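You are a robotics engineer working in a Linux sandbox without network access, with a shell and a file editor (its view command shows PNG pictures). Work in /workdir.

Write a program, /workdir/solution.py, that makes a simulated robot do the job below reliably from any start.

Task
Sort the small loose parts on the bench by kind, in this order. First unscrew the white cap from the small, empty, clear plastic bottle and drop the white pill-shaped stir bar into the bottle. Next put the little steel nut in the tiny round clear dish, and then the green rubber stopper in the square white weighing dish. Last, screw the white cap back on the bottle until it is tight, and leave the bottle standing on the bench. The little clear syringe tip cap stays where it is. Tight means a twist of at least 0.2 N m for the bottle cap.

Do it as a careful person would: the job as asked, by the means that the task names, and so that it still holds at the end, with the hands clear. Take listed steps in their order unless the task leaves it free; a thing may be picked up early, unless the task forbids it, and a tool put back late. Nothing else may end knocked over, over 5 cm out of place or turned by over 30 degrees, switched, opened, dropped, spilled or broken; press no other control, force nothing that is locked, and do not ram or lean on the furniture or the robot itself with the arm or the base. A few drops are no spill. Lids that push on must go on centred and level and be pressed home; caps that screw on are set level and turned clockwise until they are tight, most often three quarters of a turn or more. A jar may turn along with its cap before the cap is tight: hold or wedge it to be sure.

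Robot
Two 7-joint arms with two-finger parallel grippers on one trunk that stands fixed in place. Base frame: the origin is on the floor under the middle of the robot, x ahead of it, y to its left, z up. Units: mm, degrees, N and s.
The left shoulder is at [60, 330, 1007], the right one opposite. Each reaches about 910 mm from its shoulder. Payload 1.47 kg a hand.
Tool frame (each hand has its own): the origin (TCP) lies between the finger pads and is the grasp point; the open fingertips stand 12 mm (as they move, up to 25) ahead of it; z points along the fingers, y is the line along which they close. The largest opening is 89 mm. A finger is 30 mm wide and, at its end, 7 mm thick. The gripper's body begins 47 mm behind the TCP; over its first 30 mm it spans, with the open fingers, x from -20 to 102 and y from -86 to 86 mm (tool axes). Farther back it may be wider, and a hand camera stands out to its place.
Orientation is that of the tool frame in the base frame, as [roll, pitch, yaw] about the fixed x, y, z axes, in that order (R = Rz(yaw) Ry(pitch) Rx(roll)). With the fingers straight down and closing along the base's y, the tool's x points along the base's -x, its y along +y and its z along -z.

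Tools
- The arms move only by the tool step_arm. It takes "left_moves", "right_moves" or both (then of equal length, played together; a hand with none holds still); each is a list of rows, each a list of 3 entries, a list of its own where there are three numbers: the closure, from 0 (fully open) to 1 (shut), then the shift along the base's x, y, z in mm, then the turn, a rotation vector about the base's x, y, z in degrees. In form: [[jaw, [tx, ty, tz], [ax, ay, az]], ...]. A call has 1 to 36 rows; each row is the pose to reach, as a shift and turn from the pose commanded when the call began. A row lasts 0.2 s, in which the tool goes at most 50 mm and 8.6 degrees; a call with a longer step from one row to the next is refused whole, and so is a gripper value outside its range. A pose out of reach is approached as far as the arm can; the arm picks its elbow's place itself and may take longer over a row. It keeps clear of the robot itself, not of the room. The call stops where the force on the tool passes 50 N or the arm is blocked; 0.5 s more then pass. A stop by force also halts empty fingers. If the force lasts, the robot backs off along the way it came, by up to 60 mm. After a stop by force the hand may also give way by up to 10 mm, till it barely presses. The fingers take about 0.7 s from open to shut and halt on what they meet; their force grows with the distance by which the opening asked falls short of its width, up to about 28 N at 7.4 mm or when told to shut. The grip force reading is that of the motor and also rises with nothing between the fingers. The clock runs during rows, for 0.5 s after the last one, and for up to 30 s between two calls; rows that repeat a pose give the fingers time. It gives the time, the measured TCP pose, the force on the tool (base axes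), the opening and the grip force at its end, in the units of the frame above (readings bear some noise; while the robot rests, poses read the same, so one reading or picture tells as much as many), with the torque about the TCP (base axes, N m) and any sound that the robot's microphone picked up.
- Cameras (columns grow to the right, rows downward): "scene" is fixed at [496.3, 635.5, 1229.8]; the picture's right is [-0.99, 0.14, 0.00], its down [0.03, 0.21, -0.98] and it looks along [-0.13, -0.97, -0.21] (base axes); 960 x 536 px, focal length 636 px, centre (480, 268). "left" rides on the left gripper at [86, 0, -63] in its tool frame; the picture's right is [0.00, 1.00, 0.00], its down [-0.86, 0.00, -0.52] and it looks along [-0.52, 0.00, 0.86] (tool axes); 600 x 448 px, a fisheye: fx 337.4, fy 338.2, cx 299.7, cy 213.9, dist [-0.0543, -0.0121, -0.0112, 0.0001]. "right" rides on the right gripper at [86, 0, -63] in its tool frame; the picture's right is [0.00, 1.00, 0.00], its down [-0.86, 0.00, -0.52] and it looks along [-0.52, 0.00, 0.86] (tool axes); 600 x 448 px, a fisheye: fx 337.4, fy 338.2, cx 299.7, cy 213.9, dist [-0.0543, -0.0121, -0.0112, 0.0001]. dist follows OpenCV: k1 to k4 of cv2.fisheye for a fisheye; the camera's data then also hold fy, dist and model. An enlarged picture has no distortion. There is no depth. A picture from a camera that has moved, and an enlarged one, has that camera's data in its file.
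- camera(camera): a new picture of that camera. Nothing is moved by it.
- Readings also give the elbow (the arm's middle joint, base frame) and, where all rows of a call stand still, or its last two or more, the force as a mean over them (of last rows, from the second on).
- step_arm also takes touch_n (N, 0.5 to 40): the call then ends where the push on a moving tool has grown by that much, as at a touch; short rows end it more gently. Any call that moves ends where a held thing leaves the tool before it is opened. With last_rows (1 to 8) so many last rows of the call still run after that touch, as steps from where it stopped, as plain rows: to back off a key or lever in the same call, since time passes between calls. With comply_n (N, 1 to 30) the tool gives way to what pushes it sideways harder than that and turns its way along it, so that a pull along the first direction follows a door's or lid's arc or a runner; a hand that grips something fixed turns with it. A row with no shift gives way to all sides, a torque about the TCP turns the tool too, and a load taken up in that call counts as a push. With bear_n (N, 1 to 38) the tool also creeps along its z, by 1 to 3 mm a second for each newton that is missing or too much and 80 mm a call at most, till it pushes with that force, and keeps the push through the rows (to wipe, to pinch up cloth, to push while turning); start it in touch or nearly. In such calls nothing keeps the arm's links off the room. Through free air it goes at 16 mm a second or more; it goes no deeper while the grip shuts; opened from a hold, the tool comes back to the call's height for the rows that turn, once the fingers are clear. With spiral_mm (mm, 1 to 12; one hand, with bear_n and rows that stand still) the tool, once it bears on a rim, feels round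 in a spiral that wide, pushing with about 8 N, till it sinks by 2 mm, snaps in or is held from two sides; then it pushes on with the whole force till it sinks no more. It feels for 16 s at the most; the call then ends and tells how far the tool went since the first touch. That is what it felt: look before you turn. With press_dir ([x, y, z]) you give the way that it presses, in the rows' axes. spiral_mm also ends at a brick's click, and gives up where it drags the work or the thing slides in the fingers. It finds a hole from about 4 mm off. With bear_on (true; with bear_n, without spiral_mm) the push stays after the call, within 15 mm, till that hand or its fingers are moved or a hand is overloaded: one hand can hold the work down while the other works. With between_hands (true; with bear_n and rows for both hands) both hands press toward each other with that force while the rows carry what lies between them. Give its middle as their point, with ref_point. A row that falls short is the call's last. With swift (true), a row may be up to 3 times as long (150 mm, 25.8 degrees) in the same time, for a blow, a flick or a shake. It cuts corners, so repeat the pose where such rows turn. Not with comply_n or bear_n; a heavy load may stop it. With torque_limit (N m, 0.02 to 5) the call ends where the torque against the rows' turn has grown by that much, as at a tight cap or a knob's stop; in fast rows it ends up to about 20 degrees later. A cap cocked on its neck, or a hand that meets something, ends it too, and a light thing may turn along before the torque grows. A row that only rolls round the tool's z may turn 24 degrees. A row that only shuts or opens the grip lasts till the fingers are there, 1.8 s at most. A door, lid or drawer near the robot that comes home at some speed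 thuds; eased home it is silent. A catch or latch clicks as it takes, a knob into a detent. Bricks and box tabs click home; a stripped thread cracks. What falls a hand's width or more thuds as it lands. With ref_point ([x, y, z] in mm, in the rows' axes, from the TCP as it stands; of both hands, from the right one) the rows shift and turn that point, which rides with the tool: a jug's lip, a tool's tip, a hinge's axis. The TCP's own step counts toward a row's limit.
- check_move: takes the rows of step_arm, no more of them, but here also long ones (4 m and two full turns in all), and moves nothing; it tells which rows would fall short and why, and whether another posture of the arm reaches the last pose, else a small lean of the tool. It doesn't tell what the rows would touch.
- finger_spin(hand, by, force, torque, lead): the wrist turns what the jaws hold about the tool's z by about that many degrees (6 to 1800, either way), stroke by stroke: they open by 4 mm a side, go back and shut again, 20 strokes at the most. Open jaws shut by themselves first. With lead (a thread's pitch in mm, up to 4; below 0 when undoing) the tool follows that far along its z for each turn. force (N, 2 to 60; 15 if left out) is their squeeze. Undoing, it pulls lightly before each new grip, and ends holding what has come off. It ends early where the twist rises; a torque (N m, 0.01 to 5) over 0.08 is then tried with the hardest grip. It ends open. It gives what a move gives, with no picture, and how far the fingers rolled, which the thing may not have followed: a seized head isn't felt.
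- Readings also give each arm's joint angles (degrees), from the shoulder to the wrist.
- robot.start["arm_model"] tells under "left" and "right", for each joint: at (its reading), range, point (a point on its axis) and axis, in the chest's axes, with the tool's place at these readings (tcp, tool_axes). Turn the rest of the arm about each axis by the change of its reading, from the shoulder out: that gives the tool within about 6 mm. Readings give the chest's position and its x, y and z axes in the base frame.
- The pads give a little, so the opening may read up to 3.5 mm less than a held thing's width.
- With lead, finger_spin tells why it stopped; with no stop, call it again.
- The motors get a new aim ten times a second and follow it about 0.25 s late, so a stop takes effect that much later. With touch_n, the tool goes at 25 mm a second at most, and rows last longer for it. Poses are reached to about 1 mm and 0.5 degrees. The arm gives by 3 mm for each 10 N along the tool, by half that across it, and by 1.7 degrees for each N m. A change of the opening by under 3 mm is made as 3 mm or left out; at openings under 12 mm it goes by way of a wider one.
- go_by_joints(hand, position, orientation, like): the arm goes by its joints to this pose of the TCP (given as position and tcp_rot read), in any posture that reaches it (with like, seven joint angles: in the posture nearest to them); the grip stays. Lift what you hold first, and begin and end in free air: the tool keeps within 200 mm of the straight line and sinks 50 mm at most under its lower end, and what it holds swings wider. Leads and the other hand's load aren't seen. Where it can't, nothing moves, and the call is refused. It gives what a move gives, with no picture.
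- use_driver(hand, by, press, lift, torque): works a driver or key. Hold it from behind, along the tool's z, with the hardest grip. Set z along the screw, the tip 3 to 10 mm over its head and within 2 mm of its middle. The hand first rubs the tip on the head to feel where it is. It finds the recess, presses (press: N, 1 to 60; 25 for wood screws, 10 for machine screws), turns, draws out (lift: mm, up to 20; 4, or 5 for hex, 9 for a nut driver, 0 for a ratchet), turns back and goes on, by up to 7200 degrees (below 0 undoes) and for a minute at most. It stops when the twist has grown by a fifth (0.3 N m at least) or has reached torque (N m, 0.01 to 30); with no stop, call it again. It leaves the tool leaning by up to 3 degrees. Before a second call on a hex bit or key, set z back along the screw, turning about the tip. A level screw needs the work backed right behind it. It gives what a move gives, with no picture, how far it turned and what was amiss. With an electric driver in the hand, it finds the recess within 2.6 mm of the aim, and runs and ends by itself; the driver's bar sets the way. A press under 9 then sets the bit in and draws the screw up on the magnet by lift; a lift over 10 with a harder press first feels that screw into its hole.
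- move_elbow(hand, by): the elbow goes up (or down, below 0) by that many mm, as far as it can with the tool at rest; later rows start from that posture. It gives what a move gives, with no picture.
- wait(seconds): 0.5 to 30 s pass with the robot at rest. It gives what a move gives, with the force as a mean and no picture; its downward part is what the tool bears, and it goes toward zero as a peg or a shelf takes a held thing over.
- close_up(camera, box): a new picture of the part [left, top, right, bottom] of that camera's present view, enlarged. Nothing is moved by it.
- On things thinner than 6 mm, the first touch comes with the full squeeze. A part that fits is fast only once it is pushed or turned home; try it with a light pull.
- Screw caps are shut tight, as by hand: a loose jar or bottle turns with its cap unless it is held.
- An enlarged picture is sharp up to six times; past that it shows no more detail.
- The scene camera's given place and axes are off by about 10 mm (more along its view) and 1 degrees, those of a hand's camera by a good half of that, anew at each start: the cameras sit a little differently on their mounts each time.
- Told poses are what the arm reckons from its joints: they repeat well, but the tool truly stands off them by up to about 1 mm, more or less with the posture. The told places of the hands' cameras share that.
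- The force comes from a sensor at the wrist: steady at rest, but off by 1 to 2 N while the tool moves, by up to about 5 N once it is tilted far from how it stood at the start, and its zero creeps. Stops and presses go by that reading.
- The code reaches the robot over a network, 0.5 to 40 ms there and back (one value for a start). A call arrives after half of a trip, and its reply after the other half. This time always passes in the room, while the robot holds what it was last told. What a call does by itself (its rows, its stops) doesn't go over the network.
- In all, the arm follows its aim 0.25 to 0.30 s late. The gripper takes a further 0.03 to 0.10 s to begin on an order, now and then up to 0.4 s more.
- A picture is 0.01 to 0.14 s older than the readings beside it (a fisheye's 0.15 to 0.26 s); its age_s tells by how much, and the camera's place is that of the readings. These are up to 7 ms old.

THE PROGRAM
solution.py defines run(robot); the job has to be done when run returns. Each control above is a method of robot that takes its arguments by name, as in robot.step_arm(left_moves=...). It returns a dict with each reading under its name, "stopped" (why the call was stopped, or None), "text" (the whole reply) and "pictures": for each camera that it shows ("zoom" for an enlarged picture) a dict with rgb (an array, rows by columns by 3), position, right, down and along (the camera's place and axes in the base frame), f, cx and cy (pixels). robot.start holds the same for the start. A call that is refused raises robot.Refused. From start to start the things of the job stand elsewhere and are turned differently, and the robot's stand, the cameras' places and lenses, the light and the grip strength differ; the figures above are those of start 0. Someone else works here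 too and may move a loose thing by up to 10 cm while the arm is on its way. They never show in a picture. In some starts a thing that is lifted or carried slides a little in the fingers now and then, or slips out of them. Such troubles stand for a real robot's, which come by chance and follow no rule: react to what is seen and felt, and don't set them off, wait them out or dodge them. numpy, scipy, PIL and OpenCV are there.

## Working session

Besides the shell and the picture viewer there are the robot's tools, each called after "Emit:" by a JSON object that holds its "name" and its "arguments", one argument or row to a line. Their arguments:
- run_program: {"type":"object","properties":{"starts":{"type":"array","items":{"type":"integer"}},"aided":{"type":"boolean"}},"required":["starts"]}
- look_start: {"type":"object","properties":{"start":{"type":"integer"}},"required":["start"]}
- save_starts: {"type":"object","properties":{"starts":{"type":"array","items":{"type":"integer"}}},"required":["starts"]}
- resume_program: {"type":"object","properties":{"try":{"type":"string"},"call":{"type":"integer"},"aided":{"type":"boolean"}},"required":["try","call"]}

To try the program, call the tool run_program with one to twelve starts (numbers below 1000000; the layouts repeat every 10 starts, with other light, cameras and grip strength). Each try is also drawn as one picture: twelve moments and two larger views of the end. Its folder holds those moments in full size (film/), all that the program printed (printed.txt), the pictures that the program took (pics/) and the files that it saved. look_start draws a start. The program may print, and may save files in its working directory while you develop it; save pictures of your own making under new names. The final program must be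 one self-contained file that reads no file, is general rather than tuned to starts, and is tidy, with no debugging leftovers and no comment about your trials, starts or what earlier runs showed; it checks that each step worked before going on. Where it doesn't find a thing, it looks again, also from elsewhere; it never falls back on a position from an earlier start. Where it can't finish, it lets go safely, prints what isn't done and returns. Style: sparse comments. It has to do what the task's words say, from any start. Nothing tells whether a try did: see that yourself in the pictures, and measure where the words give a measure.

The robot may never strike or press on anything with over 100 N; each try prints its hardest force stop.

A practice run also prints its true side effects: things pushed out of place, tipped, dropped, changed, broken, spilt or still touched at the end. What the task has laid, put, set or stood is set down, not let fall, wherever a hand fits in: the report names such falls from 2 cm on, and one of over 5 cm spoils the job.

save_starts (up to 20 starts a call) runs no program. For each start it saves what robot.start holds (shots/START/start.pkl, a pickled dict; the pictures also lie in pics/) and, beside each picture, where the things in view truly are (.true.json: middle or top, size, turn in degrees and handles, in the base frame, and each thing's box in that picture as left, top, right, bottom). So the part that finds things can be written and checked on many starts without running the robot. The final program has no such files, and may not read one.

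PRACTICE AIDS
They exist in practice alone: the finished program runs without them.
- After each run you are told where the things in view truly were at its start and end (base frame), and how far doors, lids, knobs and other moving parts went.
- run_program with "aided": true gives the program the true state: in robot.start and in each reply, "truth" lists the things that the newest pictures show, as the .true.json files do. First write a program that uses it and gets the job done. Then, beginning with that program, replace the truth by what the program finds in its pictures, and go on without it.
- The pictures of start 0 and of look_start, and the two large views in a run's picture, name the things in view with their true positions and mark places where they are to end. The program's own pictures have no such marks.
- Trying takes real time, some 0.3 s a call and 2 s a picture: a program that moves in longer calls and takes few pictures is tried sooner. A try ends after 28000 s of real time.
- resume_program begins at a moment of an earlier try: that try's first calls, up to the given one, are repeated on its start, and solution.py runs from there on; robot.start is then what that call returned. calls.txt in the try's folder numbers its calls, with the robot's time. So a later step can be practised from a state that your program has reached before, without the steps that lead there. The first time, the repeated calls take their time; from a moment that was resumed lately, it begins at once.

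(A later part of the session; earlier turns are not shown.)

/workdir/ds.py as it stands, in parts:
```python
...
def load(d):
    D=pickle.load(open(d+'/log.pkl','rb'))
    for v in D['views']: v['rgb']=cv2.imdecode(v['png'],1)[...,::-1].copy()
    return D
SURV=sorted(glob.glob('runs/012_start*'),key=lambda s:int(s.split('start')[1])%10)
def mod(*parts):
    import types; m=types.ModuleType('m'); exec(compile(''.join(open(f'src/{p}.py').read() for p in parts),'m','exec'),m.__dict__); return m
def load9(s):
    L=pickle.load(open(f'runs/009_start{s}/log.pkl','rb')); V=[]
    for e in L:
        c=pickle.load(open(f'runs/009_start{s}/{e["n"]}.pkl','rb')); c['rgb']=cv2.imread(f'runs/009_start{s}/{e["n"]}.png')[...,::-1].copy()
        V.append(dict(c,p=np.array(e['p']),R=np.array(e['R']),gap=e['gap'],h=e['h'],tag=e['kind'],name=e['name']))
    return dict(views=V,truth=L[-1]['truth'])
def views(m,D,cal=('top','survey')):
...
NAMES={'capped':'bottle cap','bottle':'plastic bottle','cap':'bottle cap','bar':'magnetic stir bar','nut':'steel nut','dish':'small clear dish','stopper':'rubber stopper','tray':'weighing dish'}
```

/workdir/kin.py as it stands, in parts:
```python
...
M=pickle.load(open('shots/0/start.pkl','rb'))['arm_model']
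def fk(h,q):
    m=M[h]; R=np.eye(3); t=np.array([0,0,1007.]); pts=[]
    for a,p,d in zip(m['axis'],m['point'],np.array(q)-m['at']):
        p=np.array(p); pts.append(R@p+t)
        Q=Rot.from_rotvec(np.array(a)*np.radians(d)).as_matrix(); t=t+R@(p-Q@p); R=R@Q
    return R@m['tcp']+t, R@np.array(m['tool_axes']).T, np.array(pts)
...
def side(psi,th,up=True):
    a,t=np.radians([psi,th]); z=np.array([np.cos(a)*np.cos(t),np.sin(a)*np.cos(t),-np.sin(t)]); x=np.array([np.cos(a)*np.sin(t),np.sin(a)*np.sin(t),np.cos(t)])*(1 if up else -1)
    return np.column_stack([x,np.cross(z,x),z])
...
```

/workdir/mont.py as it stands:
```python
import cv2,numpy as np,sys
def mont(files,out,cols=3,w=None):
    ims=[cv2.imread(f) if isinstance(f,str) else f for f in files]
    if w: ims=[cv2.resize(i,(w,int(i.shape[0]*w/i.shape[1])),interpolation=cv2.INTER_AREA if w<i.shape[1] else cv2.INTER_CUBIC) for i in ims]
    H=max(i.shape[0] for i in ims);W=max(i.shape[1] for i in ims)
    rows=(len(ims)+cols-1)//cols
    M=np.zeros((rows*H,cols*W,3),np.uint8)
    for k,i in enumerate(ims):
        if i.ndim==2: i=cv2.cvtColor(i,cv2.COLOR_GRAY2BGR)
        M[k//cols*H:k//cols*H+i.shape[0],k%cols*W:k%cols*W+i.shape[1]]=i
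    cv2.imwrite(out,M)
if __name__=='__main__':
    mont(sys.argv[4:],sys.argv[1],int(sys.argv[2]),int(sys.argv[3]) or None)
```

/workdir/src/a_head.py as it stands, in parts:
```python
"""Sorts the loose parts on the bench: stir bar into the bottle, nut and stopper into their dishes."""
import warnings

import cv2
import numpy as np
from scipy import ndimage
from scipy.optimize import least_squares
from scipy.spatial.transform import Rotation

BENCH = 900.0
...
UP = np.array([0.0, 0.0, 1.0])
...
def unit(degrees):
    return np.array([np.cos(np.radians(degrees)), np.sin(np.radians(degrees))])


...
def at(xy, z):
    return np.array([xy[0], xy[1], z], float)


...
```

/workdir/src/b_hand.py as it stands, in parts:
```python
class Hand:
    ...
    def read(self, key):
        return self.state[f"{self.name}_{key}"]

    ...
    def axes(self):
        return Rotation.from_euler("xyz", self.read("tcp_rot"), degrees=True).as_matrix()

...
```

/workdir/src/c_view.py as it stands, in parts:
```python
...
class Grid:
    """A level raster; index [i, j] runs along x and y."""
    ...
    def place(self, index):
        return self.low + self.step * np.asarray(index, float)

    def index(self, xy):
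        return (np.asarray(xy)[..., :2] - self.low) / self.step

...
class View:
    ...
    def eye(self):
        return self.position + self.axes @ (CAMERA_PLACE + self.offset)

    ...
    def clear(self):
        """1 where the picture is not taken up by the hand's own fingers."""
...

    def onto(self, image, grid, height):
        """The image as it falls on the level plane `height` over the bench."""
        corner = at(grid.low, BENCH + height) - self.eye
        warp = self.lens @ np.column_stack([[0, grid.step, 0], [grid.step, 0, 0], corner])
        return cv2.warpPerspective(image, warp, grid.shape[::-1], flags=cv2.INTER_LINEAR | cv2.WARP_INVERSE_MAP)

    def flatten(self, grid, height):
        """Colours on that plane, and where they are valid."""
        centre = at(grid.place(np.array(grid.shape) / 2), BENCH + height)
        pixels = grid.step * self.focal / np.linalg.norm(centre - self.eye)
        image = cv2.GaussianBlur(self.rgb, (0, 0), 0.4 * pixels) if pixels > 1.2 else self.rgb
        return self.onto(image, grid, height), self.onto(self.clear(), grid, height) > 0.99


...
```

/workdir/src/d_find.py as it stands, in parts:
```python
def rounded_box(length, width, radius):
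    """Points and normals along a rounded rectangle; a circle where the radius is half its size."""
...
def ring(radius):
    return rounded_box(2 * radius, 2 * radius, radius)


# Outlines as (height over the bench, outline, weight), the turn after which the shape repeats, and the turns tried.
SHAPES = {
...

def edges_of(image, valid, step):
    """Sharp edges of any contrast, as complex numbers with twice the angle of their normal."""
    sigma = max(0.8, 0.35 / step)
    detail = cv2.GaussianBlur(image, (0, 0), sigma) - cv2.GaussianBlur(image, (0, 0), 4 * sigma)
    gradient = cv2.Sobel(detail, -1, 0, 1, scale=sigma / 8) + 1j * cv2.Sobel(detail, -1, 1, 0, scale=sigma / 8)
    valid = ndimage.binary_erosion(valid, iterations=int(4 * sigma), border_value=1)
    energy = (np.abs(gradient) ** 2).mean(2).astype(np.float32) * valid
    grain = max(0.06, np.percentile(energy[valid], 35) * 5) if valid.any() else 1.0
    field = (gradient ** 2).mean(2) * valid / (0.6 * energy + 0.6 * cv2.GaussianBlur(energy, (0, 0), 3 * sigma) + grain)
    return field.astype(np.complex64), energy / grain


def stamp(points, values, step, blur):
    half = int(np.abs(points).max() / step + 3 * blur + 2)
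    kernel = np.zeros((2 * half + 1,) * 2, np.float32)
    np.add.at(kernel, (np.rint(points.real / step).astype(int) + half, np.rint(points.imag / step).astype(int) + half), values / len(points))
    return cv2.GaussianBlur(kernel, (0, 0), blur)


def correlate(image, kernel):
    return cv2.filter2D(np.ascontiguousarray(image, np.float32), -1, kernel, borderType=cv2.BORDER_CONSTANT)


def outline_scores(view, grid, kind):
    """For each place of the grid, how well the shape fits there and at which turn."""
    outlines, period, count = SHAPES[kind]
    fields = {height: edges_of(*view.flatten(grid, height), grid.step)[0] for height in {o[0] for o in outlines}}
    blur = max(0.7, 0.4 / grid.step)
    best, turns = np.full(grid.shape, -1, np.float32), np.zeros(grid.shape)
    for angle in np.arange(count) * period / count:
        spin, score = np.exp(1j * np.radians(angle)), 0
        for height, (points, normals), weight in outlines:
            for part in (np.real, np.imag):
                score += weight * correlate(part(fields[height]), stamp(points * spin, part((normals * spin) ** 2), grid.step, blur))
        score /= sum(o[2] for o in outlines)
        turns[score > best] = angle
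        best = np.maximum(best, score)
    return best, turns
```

```bash
cd /workdir; python3 - <<'EOF'
s=open('src/d_find.py').read()
a=s.index('# Outlines as'); b=s.index('def edges_of')
s=s[:a]+'''# outlines: (height over the bench, outline, weight); core: radius of the solid middle; alone: radius of the bare bench around it.
Shape = namedtuple("Shape", "outlines core alone period turns", defaults=(0, 360, 1))
SHAPES = {
    "capped": Shape([(111.5, ring(16.3), 1.0), (91, ring(16.5), 0.4), (75, ring(30.8), 0.5)], 12),
    "bottle": Shape([(109, ring(12), 1.0), (109, ring(10), 0.7), (75, ring(30.8), 0.8)], 8),
    "cap": Shape([(20.5, ring(16.3), 1.0), (0, ring(16.5), 0.4)], 12),
    "bar": Shape([(4, rounded_box(18.5, 8.4, 1), 1.0)], 3, 15, 180, 18),
    "nut": Shape([(4, ring(5.8), 1.0), (5, ring(2.7), 0.5)], 2.2, 12),
    "dish": Shape([(7, ring(21.3), 1.0), (1, ring(21), 0.7)], 16),
    "tray": Shape([(26, rounded_box(74, 74, 12), 1.0)], 30, 0, 90, 22),
}
Sighting = namedtuple("Sighting", "score xy turn pose", defaults=(0.0, "upright"))


'''+s[b:]
s=s[:s.index('def outline_scores')]+'''def tint(colours, bench):
    relative = (colours + 5) / (bench + 5)
    return np.ptp(relative, axis=-1) / relative.max(-1)


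def misfit(view, grid, kind, image, valid, energy):
    """How far each place's colours and surroundings speak against the thing."""
    shape, bench = SHAPES[kind], view.bench_colour()
    core = cv2.blur(image, (int(1.6 * shape.core / grid.step) | 1,) * 2)
    tone = core.mean(2) / bench.mean()
    doubt = 3 * np.maximum(0, tint(core, bench) - (0.3 if kind == "nut" else 0.14))
    doubt += 1 - cv2.blur(valid.astype(np.float32), (int(2 * shape.core / grid.step) | 1,) * 2)
    if kind != "nut":
        doubt += 2 * np.maximum(0, 0.55 - tone)
    if shape.alone:
        around = stamp(ring(shape.alone)[0], 1, grid.step, 1 / grid.step)
        seen = np.maximum(correlate(valid, around), 0.1)
        outside = np.maximum(correlate(image.mean(2) * valid, around) / seen / bench.mean(), 0.01)
        doubt += 0.6 * correlate(energy > 8, around) / seen + 2 * np.maximum(0, 0.6 - outside)
        doubt += 2 * np.maximum(0, tone / outside - 0.7 if kind == "nut" else 0.8 - tone / outside)
    return doubt


def sightings(view, grid, kind, count=5):
    """The places of the grid where the thing fits the picture best."""
    if kind == "stopper":
        return green_sightings(view, grid)
    shape = SHAPES[kind]
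    planes = {height: view.flatten(grid, height) for height, _, _ in shape.outlines}
    edges = {height: edges_of(*plane, grid.step) for height, plane in planes.items()}
    blur = max(0.7, 0.4 / grid.step)
    best, turns = np.full(grid.shape, -1, np.float32), np.zeros(grid.shape)
    for angle in np.arange(shape.turns) * shape.period / shape.turns:
        spin, score = np.exp(1j * np.radians(angle)), 0
        for height, (points, normals), weight in shape.outlines:
            for part in (np.real, np.imag):
                kernel = stamp(points * spin, part((normals * spin) ** 2), grid.step, blur)
                score += weight * correlate(part(edges[height][0]), kernel)
        turns[score > best] = angle
        best = np.maximum(best, score)
    top = shape.outlines[0][0]
    best = best / sum(weight for _, _, weight in shape.outlines) - misfit(view, grid, kind, *planes[top], edges[top][1])
    peaks = np.argwhere((best == ndimage.maximum_filter(best, int(16 / grid.step))) & (best > 0.15))
    found = [Sighting(float(best[i, j]), grid.place((i, j)), turns[i, j]) for i, j in peaks]
    return sorted(found, key=lambda s: -s.score)[:count]


def green_sightings(view, grid):
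    """Fits the stopper, on either end or on its side, to each green patch."""
    red, green, blue = np.moveaxis(cv2.GaussianBlur(view.rgb, (0, 0), 1) / view.bench_colour(), -1, 0)
    mask = (green - np.maximum(red, blue) > 0.2 * green + 0.02).astype(np.float32)
    labels, _ = ndimage.label(view.onto(mask, grid, 20) > 0.5)
    valid = view.onto(view.clear(), grid, 20) > 0.5
    poses = [("upright", 0, UP, 18), ("inverted", 0, -UP, 18)]
    poses += [("lying", a, at(0.98 * unit(a), 0.17), 11) for a in range(0, 360, 15)]
    found = []
    for label in np.flatnonzero(np.bincount(labels.ravel())[1:] * grid.step ** 2 > 250) + 1:
        patch = labels == label
        middle, fits = grid.place(ndimage.center_of_mass(patch)), []
        for pose, angle, axis, height in poses:
            across = np.linalg.svd(axis[None])[2][1:]
            circle = np.array([unit(a) for a in range(0, 360, 20)]) @ across
            xy = middle
            for _ in range(3):
                drawn = np.zeros(grid.shape, np.uint8)
                for part in (((18, 13.3), (6, 13.3)), ((6, 10.5), (-18, 8.3))):
                    rays = np.concatenate([at(xy, BENCH + height) + axis * h + circle * r for h, r in part]) - view.eye
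                    outline = grid.index(view.eye + rays * (BENCH + 20 - view.eye[2]) / rays[:, 2:])
                    cv2.fillConvexPoly(drawn, cv2.convexHull(np.rint(8 * outline[:, ::-1]).astype(np.int32)), 1, shift=3)
                drawn &= valid
                if drawn.any():
                    xy = xy + middle - grid.place(np.argwhere(drawn).mean(0))
            overlap = (drawn & patch).sum() / (drawn | patch).sum()
            fits.append(Sighting(overlap - 0.25 + 0.02 * (pose == "upright"), xy, angle, pose))
        found.append(max(fits, key=lambda s: s.score))
    return sorted(found, key=lambda s: -s.score)


def agreed(sighted):
    """Joins the sightings of several pictures; a place counts by its two best."""
    rest, joined = sorted(sighted, key=lambda s: -s.score), []
    while rest:
        near = [np.linalg.norm(s.xy - rest[0].xy) < 9 for s in rest]
        group = [s for s, close in zip(rest, near) if close]
        rest = [s for s, close in zip(rest, near) if not close]
        joined.append(group[0]._replace(score=sum(s.score for s in group[:2]) / 2, xy=np.mean([s.xy for s in group[:3]], axis=0)))
    return sorted(joined, key=lambda s: -s.score)
'''
open('src/d_find.py','w').write(s)
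s=open('src/c_view.py').read()
s=s.replace('''    def onto(self''','''    def bench_colour(self):
        pixels = self.rgb[::6, ::6].reshape(-1, 3)
        tone = pixels.mean(1)
        return np.median(pixels[tone >= np.percentile(tone, 65)], axis=0)

    def onto(self''')
open('src/c_view.py','w').write(s)
s=open('src/a_head.py').read()
s=s.replace('import warnings\n','import warnings\nfrom collections import namedtuple\n').replace('from scipy.optimize import least_squares\n','')
open('src/a_head.py','w').write(s)
EOF
cat > t1.py <<'EOF'
from ds import *; import time,sys
m=mod('a_head','c_view','d_find'); np.set_printoptions(precision=1,suppress=True)
sets=[load9(s) for s in(10,13,24,59)]+[load(SURV[k]) for k in(0,1,2,6,7,8)]
VV=[views(m,D) for D in sets]
for kind in sys.argv[1:]:
  t0=time.time(); print(kind)
  for D,V in zip(sets,VV):
    if NAMES[kind] not in D['truth']: continue
    c=np.array(D['truth'][NAMES[kind]]['centre'][:2]); S=[]
    for v in V:
        if v.tag not in('top','survey','obl'): continue
        g=m.Grid([390,v.eye[1]-240],[780,v.eye[1]+240],1.2 if kind=='tray' else 0.7); S+=m.sightings(v,g,kind)
    A=m.agreed(S); T=[a for a in A if np.linalg.norm(a.xy-c)<8][:1]; F=[a for a in A if np.linalg.norm(a.xy-c)>15][:1]
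    o=[]
    for v in V:
        if v.name==NAMES[kind]:
            s=m.sightings(v,m.Grid.around(c,130 if v.tag=='high' else 60,0.5 if v.tag=='high' else 0.35),kind)
            if s: o.append(f'{v.tag} {s[0].score:.2f} {(v.axes.T@m.at(s[0].xy-c,0))[:2]} {s[0].pose[0]} /{s[1].score if len(s)>1 else 0:.2f}')
    print('  ',*[f'{a.score:.2f}{a.xy-c}' for a in T],'FP',*[f'{a.score:.2f}{a.xy.round()}' for a in F],'|',*o)
  print(round(time.time()-t0))
EOF
python3 t1.py capped bar nut dish tray stopper
```

```text
capped
   0.62[ 0.1 -1. ] FP 0.18[560. 365.] | high 0.58 [-2.3  1. ] u /0.24 low 0.50 [-2.2  0.6] u /0.18
   0.63[ 0.6 -1.1] FP 0.24[ 660. -364.] | high 0.56 [-2.2  0.5] u /0.21 low 0.49 [-1.6  0.2] u /0.20
   0.44[0.2 0.7] FP 0.18[590.  83.] | high 0.47 [ 2.  -0.5] u /0.21 low 0.50 [1.3 0.2] u /0.16
   FP 0.20[656. 121.] | high 0.57 [ 0.8 -1.1] u /0.24 low 0.55 [ 0.5 -0.6] u /0.00
   FP 0.23[748.   8.] |
   0.54[ 1.3 -0.1] FP 0.25[ 505. -234.] |
   0.53[-0.3 -2.1] FP 0.17[662. 472.] |
   0.43[-0.4 -2.5] FP 0.26[638. -62.] |
   0.41[0.6 0.6] FP 0.23[528. -12.] |
   0.62[ 1.2 -1.4] FP 0.16[596.  23.] |
18
bar
   0.66[ 1.2 -1.6] FP 0.38[ 536. -174.] | high 0.66 [-1.3  2.4] u /0.35 low 0.43 [-2.5  1.7] u /0.32
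   0.71[0.4 0.3] FP 0.38[613. 325.] | high 0.61 [-1.6  0.8] u /0.32 low 0.56 [1.3 2.1] u /0.36
   0.33[-2.3 -0.9] FP 0.35[665. 187.] | high 0.65 [0. 1.] u /0.33 low 0.60 [0.2 0.8] u /0.30
   0.67[0.6 0.4] FP 0.35[ 611. -198.] | high 0.59 [ 1.  -0.2] u /0.32 low 0.59 [ 0.3 -1. ] u /0.37
   0.71[2.2 0.5] FP 0.36[ 713. -187.] |
   0.67[-0.  -0.2] FP 0.36[404. 213.] |
   0.67[-0.2 -4.4] FP 0.36[ 708. -192.] |
   0.69[-1.9 -0.2] FP 0.26[ 449. -158.] |
   0.70[-0.9  0.9] FP 0.44[ 450. -467.] |
   0.67[-0.1  0.3] FP 0.39[454.  24.] |
45
nut
   0.59[ 0.  -0.8] FP 0.10[397. 310.] | high 0.63 [-0.8  1.6] u /0.00 low 0.62 [0.6 0.8] u /0.00
   0.64[ 0.6 -0.7] FP 0.09[ 776. -133.] | high 0.61 [0.4 1.4] u /0.00 low 0.54 [0.8 1. ] u /0.00
   0.59[0.1 0.6] FP 0.31[ 517. -481.] | high 0.60 [1.6 0.2] u /0.00 low 0.60 [ 1.6 -0.1] u /0.00
   0.59[ 0.6 -0.3] FP 0.29[541. 180.] | high 0.59 [ 2.1 -0.3] u /0.00 low 0.58 [1.5 0. ] u /0.00
   0.67[0.3 0.1] FP 0.09[ 470. -531.] |
   0.48[0.5 0.1] FP 0.12[ 468. -582.] |
   0.36[ 0. -4.] FP 0.08[ 466. -534.] |
   0.54[-0.7  0.1] FP 0.26[590. 131.] |
   0.62[-1.3  1.3] FP 0.21[ 770. -131.] |
   0.43[-0.3  1.1] FP 0.13[ 519. -584.] |
17
dish
   0.64[0.1 2.2] FP 0.26[ 512. -179.] | high 0.50 [-0.2  1.1] u /0.21 low 0.49 [1.1 1. ] u /0.18
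   0.70[-0.   0.5] FP 0.27[ 561. -182.] | high 0.63 [-2.1  0.8] u /0.17 low 0.59 [ 0.3 -0.5] u /0.00
   0.76[-1.3 -0.6] FP 0.28[697. -97.] | high 0.64 [ 1.5 -0.2] u /0.19 low 0.60 [ 1.9 -0.1] u /0.19
   0.56[0.7 0.4] FP 0.28[549. 411.] | high 0.53 [ 1.5 -0.2] u /0.18 low 0.52 [2.3 0.2] u /0.18
   0.52[ 1.6 -0.4] FP 0.38[ 764. -374.] |
   0.78[ 2.3 -0.3] FP 0.48[ 586. -166.] |
   0.54[-0.2 -4. ] FP 0.50[ 756. -377.] |
   0.68[-0.5 -0.5] FP 0.35[599. 379.] |
   0.74[-0.2  0.4] FP 0.36[597. 379.] |
   0.57[0.6 0.1] FP 0.36[ 457. -100.] |
14
tray
   0.91[ 0.6 -2.6] FP 0.49[550. 367.] | high 0.81 [-1.5  2.5] u /0.34 low 0.65 [-0.8  0.6] u /0.32
   0.86[ 1.2 -1.2] FP 0.48[ 568. -193.] | high 0.79 [-0.5  0. ] u /0.31 low 0.63 [0.2 0.5] u /0.39
   0.60[-2.   0.1] FP 0.35[627. 231.] | high 0.82 [2.  0.6] u /0.21 low 0.70 [ 3.7 -0. ] u /0.00
   0.86[-0.6 -0.4] FP 0.51[ 590. -218.] | high 0.82 [ 2.  -0.2] u /0.30 low 0.61 [ 1.6 -0.3] u /0.29
   0.44[3.8 0.8] FP 0.54[ 724. -207.] |
   0.89[0.8 0.3] FP 0.47[718. 219.] |
   0.91[-1.8 -1.9] FP 0.46[ 718. -211.] |
   0.90[-0.6 -3.1] FP 0.43[496.  91.] |
   0.87[-3.4  0.1] FP 0.43[496.  92.] |
   0.89[ 2.4 -0.4] FP 0.40[498.  47.] |
24
stopper
   0.71[-0.2 -2.2] FP | high 0.70 [-1.6  2. ] u /0.00 low 0.72 [-1.3  0.9] u /0.00
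   0.69[-0.5 -0.2] FP | high 0.70 [-1.8  0. ] u /0.00 low 0.72 [-0.6  0.3] u /0.00
   0.68[-1.8  0.2] FP | high 0.69 [ 1.6 -0.3] u /0.00 low 0.70 [ 2.7 -0.2] u /0.00
   0.66[-0.2  0.1] FP | high 0.69 [2.3 0.1] u /0.00 low 0.70 [2.7 0.2] u /0.00
   0.68[3.1 0.9] FP |
   0.69[ 1.5 -0.9] FP |
   0.69[-0.2 -2.9] FP |
   0.70[-0.1 -1.2] FP |
   0.69[-1.1  0. ] FP |
   0.68[2.4 0.1] FP |
4
```

```bash
cd /workdir; cat > src/e_map.py <<'EOF'


def cover(view):
    """1 where the picture shows something other than the bare bench."""
    bench, smooth = view.bench_colour(), cv2.GaussianBlur(view.rgb, (0, 0), 1)
    energy = edges_of(view.rgb, view.clear() > 0, 1.0)[1]
    marks = (smooth.mean(2) < 0.55 * bench.mean()) | (tint(smooth, bench) > 0.13) | (energy > 6)
    marks = cv2.morphologyEx(marks.astype(np.uint8), cv2.MORPH_CLOSE, np.ones((9, 9), np.uint8))
    holes, _ = ndimage.label(marks == 0)
    marks |= (np.bincount(holes.ravel()) < (0.14 * view.focal) ** 2)[holes]
    return cv2.dilate(marks, np.ones((5, 5), np.uint8)).astype(np.float32)


class Clutter:
    """What else stands on the bench, as the space that looks covered in every picture."""

    STEP, LEVELS = 4.0, 45

    def __init__(self, views):
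        self.grid = grid = Grid([300, -600], [900, 620], self.STEP)
        tones = [np.where(valid, image.mean(2) / v.bench_colour().mean(), np.nan) for v in views for image, valid in [v.flatten(grid, 0)]]
        with warnings.catch_warnings():
            warnings.simplefilter("ignore")
            profile = np.nan_to_num(np.nanmedian(np.concatenate(tones, axis=1), axis=1), nan=np.inf)
            self.front = grid.place((np.argmax(np.nan_to_num(profile[2:70] - profile[:68], neginf=0, posinf=0)) + 1, 0))[0]
        masks = [(v, cover(v), v.clear()) for v in views]
        standing = grid.points()[..., 0] > self.front + 8
        self.height = np.zeros(grid.shape)
        for height in np.arange(10, 140, 8.0):
            for view, covered, clear in masks:
                standing &= (view.onto(covered, grid, height) > 0.3) | (view.onto(clear, grid, height) < 0.99)
            self.height[standing] = height + 4
        self.distance = None

    def forget(self, xy, radius):
        self.height[np.linalg.norm(self.grid.points() - xy, axis=2) < radius] = 0
        self.distance = None

    def room(self, points):
        """Distance from each point to the clutter."""
        if self.distance is None:
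            self.distance = ndimage.distance_transform_edt(self.height[..., None] <= self.STEP * np.arange(self.LEVELS), self.STEP)
        index = np.concatenate([self.grid.index(points), (points[..., 2:] - BENCH) / self.STEP], axis=-1)
        return ndimage.map_coordinates(self.distance, np.moveaxis(index, -1, 0), order=1, mode="nearest")
EOF
cat > t2.py <<'EOF'
from ds import *; import time,sys; from mont import mont
m=mod('a_head','c_view','d_find','e_map'); ims=[];cs=[]
for D in [load9(s) for s in(10,13,24,59)]+[load(SURV[k]) for k in(1,8)]:
    V=[v for v in views(m,D) if v.tag in('top','survey','obl')]; t=time.time(); C=m.Clutter(V); print(C.front,round(time.time()-t,1))
    im=cv2.applyColorMap((C.height/140*255).astype(np.uint8),cv2.COLORMAP_JET); im[C.height==0]=255
    im=cv2.resize(im,None,fx=3,fy=3,interpolation=cv2.INTER_NEAREST)
    for n,t in D['truth'].items():
        i=C.grid.index(np.array(t['centre']))*3+1; cv2.circle(im,(int(i[1]),int(i[0])),int(max(t['size'][:2])/2*0.75) if 'size' in t else 2,(0,0,0),1)
    ims.append(im[::-1,::-1])
    if len(ims) in(1,6):
      for v in V[-4:]:
        a=v.rgb[...,::-1].astype(np.uint8).copy(); a[m.cover(v)>0,0]=0; cs.append(a)
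mont(ims,'v/a.png',2); mont(cs,'v/b.png',4,450)
EOF
python3 t2.py
```

```text
404.0 0.8
452.0 0.8
452.0 0.8
400.0 0.8
316.0 0.6
452.0 0.6
```

View /workdir/v/a.png

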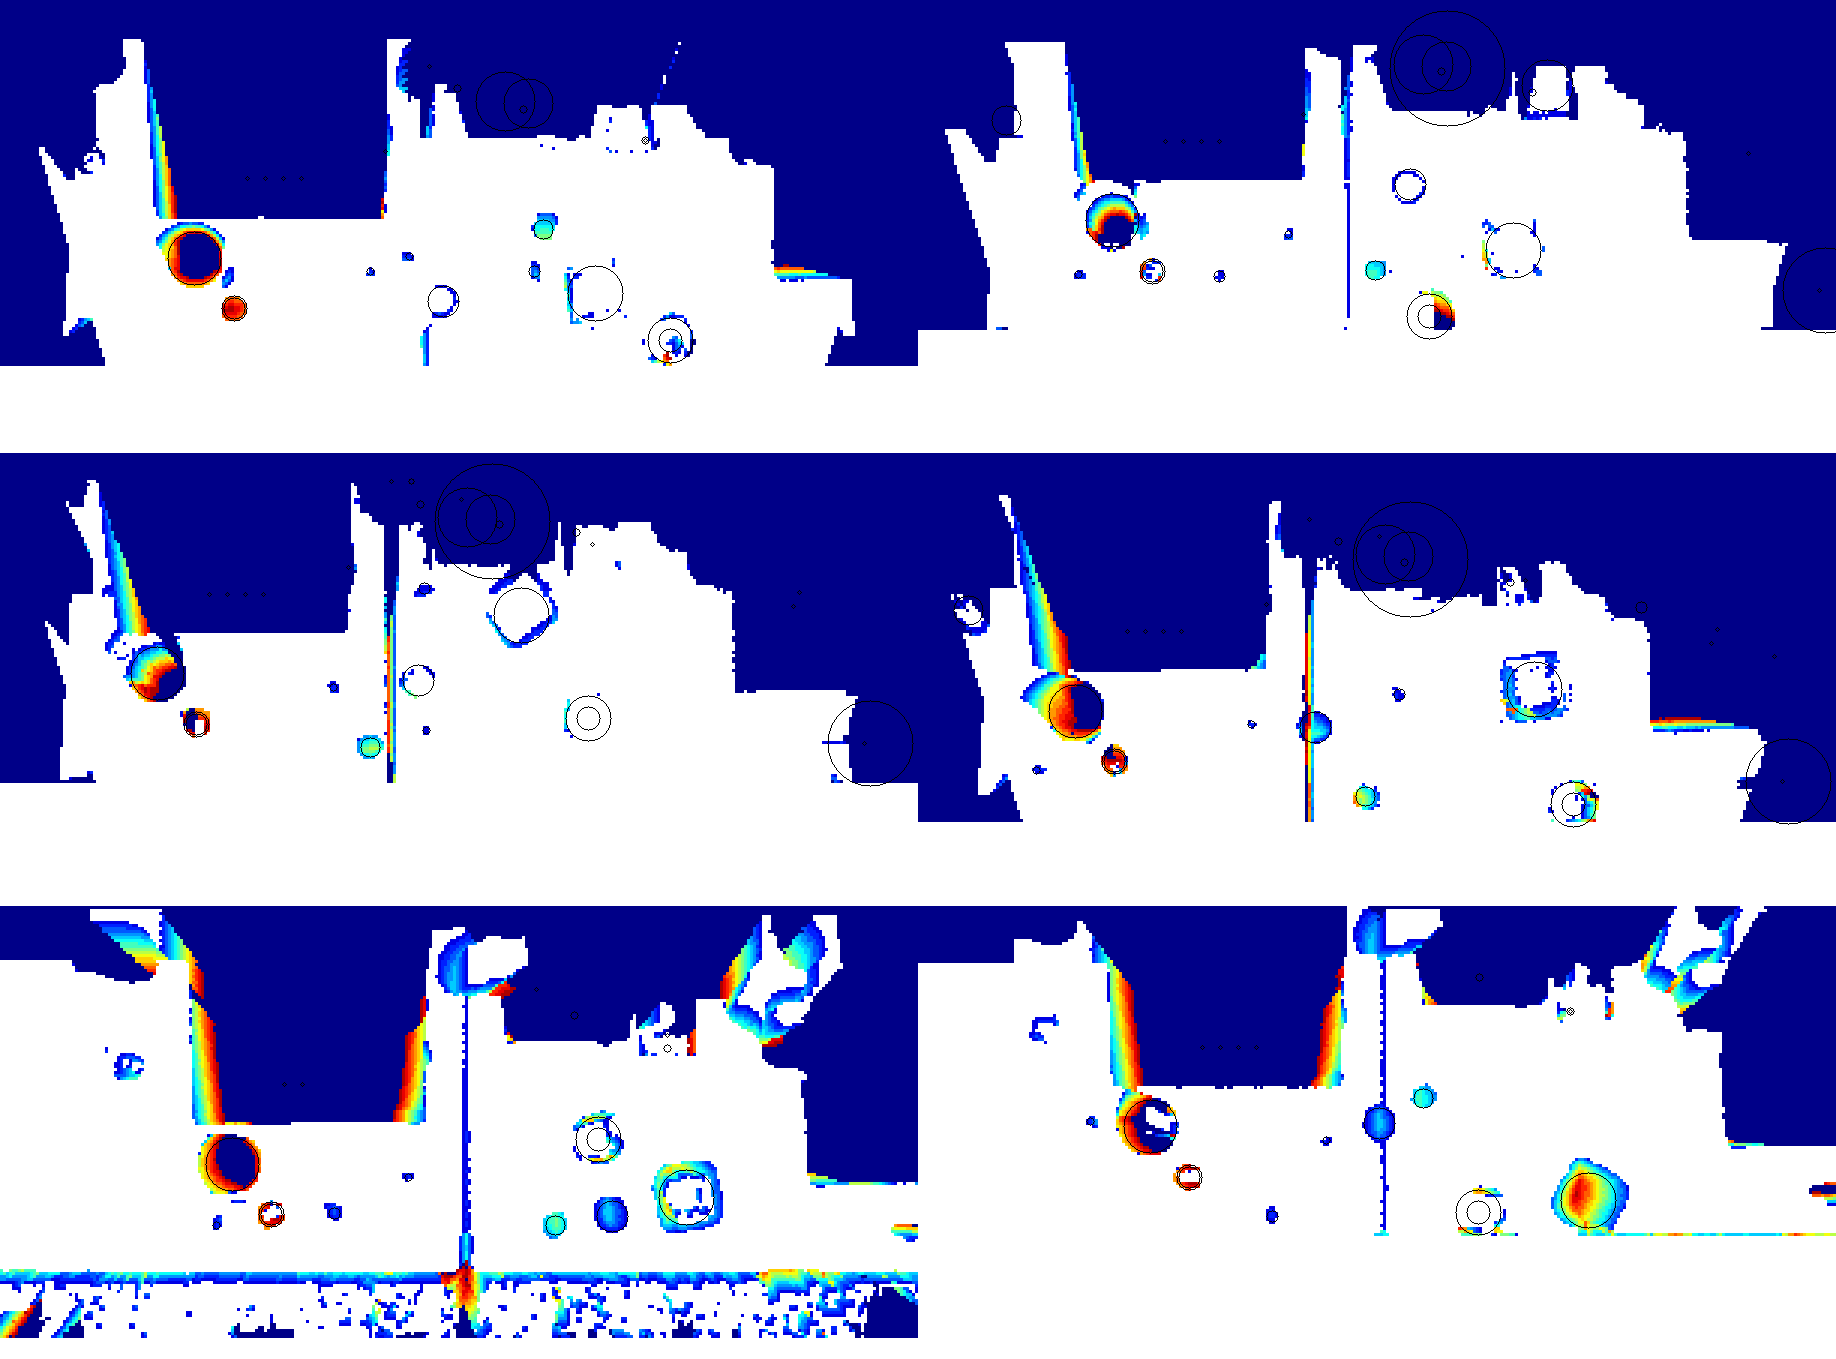

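View /workdir/v/b.png

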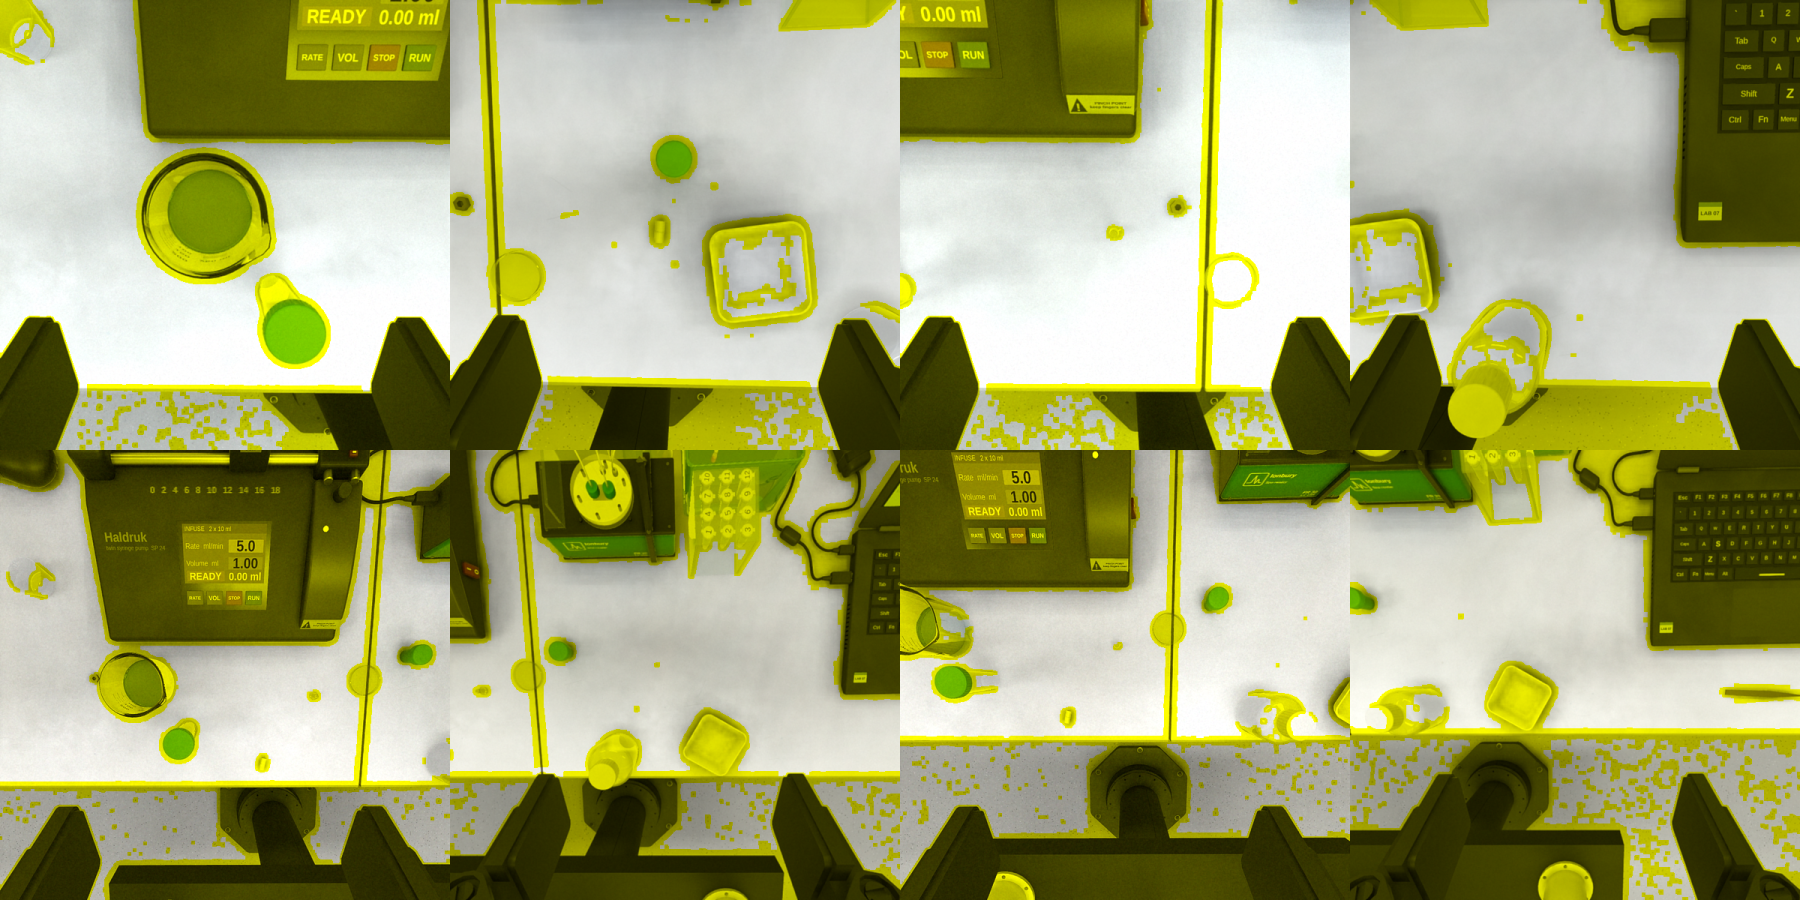

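```bash
cd /workdir; python3 - <<'EOF'
s=open('src/e_map.py').read()
a=s.index('    def __init__'); b=s.index('    def forget')
s=s[:a]+'''    def __init__(self, views):
        self.grid = grid = Grid([300, -600], [900, 620], self.STEP)
        x = grid.points()[..., 0]
        masks = [(view, cover(view), view.clear()) for view in views]

        def votes(height, front):
            seen, covered = np.zeros(grid.shape), np.zeros(grid.shape)
            for view, marks, clear in masks:
                behind = view.eye[0] + (x - view.eye[0]) * (view.eye[2] - BENCH) / (view.eye[2] - BENCH - height)
                visible = (view.onto(clear, grid, height) > 0.99) & (behind > front)
                seen += visible
                covered += visible & (view.onto(marks, grid, height) > 0.3)
            return seen, covered

        seen, covered = votes(0, 0)
        border = (covered.sum(1) > 0.55 * seen.sum(1)) & (x[:, 0] < 530)
        self.front = x[border, 0].max(initial=390)
        standing, self.height = x > self.front + 8, np.zeros(grid.shape)
        for height in np.arange(12, 136, 8.0):
            seen, covered = votes(height, self.front + 6)
            standing = (covered == seen) & (standing | (seen >= 3))
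            self.height[standing] = height + 4
        thin = (self.height > 0) & ~ndimage.binary_opening(self.height > 0, np.ones((1, 4)))
        seams = ndimage.binary_dilation(thin.sum(0) > 15)[None] & thin
        self.height = ndimage.grey_closing(np.where(seams, 0, self.height), 5)
        self.distance = None

'''+s[b:]
open('src/e_map.py','w').write(s)
EOF
sed -i 's/C.height\/140/C.height\/137/' t2.py; python3 t2.py; python3 mont.py v/a.png 1 1300 v/a.png
```

```text
404.0 0.8
456.0 0.8
456.0 0.8
404.0 0.8
412.0 0.6
460.0 0.6
```

View /workdir/v/a.png

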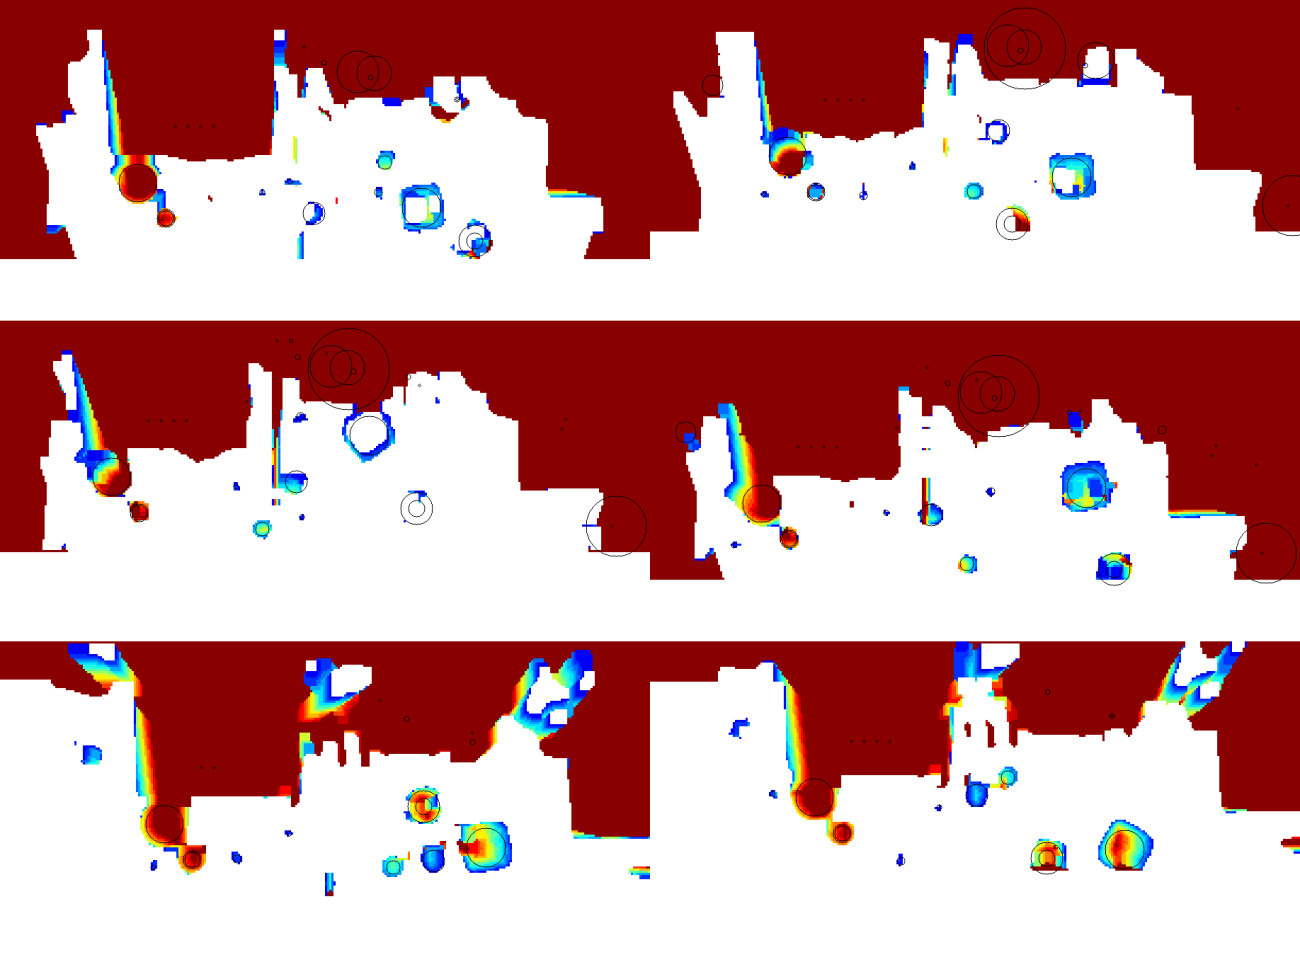

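```bash
cd /workdir; python3 - <<'EOF'
s=open('src/e_map.py').read()
s=s.replace("standing = (covered == seen) & (standing | (seen >= 3))","standing &= covered == seen")
open('src/e_map.py','w').write(s)
EOF
python3 - <<'EOF'
from kin import *
np.set_printoptions(precision=0,suppress=True,linewidth=200)
lo,hi=np.array(M['left']['range']).T; print(lo,hi)
def ik2(h,p,R,q0):
    def f(q):
        a,b,_=fk(h,q); m=np.minimum(q-lo,hi-q); return np.r_[a-p,3*Rot.from_matrix(b@R.T).as_rotvec(degrees=True),0.003*(q-q0),0.03*np.maximum(0,25-m)]
    r=least_squares(f,np.clip(q0,lo+6,hi-6),bounds=(lo+1,hi-1)); return r.x,np.linalg.norm(r.fun[:6])
for P in([435,-270],[480,-60],[635,-88]):
  out=np.degrees(np.arctan2(P[1]-330,P[0]-60))
  for rel in(-45,-30,-15,0,15,30,45,60,75):
    o=[]
    for q0 in([50,30,12,105,-125,55,140],[30,36,-12,104,140,61,-150]):
        q,e=ik2('left',np.array(P+[952.]),side(out+rel,10),np.array(q0,float)); pts=fk('left',q)[2]
        if e<2: o.append(f"{q} m{np.minimum(q-lo,hi-q).min():.0f} el{pts[3]}")
    print(P,rel,round(out+rel),*o,sep=' | ')
EOF
```

```text
[-175. -116. -175.   -3. -175.  -95. -175.] [175. 118. 175. 181. 175. 178. 175.]
[435, -270] | -45 | -103 | [  18.   74.   46.   54. -130.  -46.   68.] m44 el[ 326.  205. 1051.] | [  49.   35.   -7.   97.  106.   63. -132.] m43 el[ 203.  174. 1216.]
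[435, -270] | -30 | -88 | [  -3.   82.   75.   83. -150.  -10.   68.] m25 el[ 354.  294. 1035.] | [  50.   29.   -1.  105.  124.   48. -142.] m33 el[ 183.  186. 1237.]
[435, -270] | -15 | -73 | [ -11.   96.   88.  101. -158.   20.   63.] m17 el[356. 332. 974.] | [  70.   27.  -17.  108.  149.   41. -151.] m24 el[ 137.  167. 1244.]
[435, -270] | 0 | -58 | [  -7.   69.   78.  109. -170.   39.  106.] m5 el[ 342.  311. 1100.] | [ 122.   68.  -77.  109.  170.   39. -108.] m5 el[ -44.   70. 1107.]
[435, -270] | 15 | -43 | [  45.   28.   19.  108. -149.   42.  150.] m25 el[ 176.  191. 1244.] | [127.  96. -88. 101. 158.  20. -64.] m17 el[-71.  65. 974.]
[435, -270] | 30 | -28 | [  54.   30.   15.  106. -126.   53.  139.] m36 el[ 161.  168. 1235.] | [119.  82. -75.  83. 151. -10. -69.] m24 el[ -36.   50. 1035.]
[435, -270] | 45 | -13 | [  59.   36.   17.   97. -110.   68.  131.] m44 el[ 158.  140. 1214.] | [100.  77. -53.  53. 139. -44. -72.] m36 el[  51.   35. 1044.]
[435, -270] | 60 | 2 | [ 63.  46.  19.  82. -99.  83. 125.] m50 el[ 155.  104. 1176.]
[435, -270] | 75 | 17 | [ 68.  60.  21.  58. -95.  99. 118.] m57 el[ 147.   64. 1110.]
[480, -60] | -45 | -88 | [ -34.   76.   73.  102. -150.  -25.   65.] m25 el[ 326.  451. 1064.] | [  34.   15.  -11.  127.  106.   69. -142.] m33 el[ 171.  268. 1276.]
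[480, -60] | -30 | -73 | [ -45.   87.   81.  120. -151.    2.   59.] m24 el[ 303.  502. 1014.] | [  36.    9.   -7.  135.  125.   56. -150.] m25 el[ 142.  278. 1288.]
[480, -60] | -15 | -58 | [ -50.   98.   86.  132. -162.   28.   65.] m13 el[287. 517. 962.] | [ 102.   12.  -66.  139.  151.   52. -153.] m22 el[  89.  239. 1289.]
[480, -60] | 0 | -43 | [ -46.   71.   86.  140. -172.   49.  104.] m3 el[ 292.  492. 1100.] | [ 131.   70.  -86.  140.  172.   48. -104.] m3 el[ -83.   87. 1103.]
[480, -60] | 15 | -28 | [ -17.   12.   67.  139. -151.   52.  153.] m22 el[ 154.  308. 1289.] | [136.  98. -86. 132. 162.  28. -65.] m13 el[-110.   90.  963.]
[480, -60] | 30 | -13 | [  47.    9.    9.  135. -125.   57.  150.] m25 el[ 120.  254. 1288.] | [131.  87. -81. 120. 151.   2. -60.] m24 el[ -94.   75. 1014.]
[480, -60] | 45 | 2 | [  51.   15.   12.  127. -106.   69.  142.] m33 el[ 132.  225. 1276.] | [120.  76. -73. 102. 150. -25. -65.] m25 el[ -41.   56. 1064.]
[480, -60] | 60 | 17 | [ 53.  24.  14. 115. -92.  83. 138.] m37 el[ 148.  190. 1254.] | [105.  72. -62.  80. 150. -50. -68.] m25 el[  31.   41. 1072.]
[480, -60] | 75 | 32 | [ 55.  34.  15. 100. -82.  96. 135.] m40 el[ 165.  153. 1222.] | [ 85.  78. -52.  47. 151. -78. -74.] m17 el[ 128.   41. 1034.]
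[635, -88] | -45 | -81 | [  -2.   74.   42.   52. -127.  -48.   68.] m44 el[ 353.  305. 1050.] | [  34.   37.  -16.   96.  110.   67. -131.] m44 el[ 246.  221. 1212.]
[635, -88] | -30 | -66 | [ -24.   82.   75.   82. -150.  -11.   69.] m25 el[ 347.  403. 1035.] | [  36.   30.  -11.  105.  125.   51. -140.] m35 el[ 220.  225. 1235.]
[635, -88] | -15 | -51 | [ -32.   96.   88.  100. -158.   20.   63.] m17 el[335. 439. 974.] | [  48.   28.  -18.  108.  149.   41. -150.] m25 el[ 193.  206. 1242.]
[635, -88] | 0 | -36 | [ -28.   69.   77.  109. -170.   39.  107.] m5 el[ 329.  414. 1102.] | [ 100.   68.  -77.  109.  170.   39. -107.] m5 el[  63.   49. 1104.]
[635, -88] | 15 | -21 | [  24.   28.   17.  108. -149.   41.  151.] m24 el[ 219.  241. 1242.] | [104.  96. -88. 100. 158.  20. -63.] m17 el[ 41.  35. 975.]
[635, -88] | 30 | -6 | [  40.   30.    6.  104. -124.   50.  141.] m34 el[ 203.  203. 1235.] | [ 96.  82. -75.  82. 151. -11. -69.] m24 el[  79.   34. 1035.]
[635, -88] | 45 | 9 | [  43.   36.    9.   96. -107.   64.  132.] m43 el[ 210.  178. 1214.] | [ 77.  77. -52.  50. 140. -45. -74.] m35 el[ 169.   55. 1040.]
[635, -88] | 60 | 24 | [ 46.  46.  12.  81. -96.  80. 125.] m50 el[ 223.  147. 1176.]
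[635, -88] | 75 | 39 | [ 48.  61.  16.  56. -91.  97. 117.] m57 el[ 236.  111. 1107.]
```

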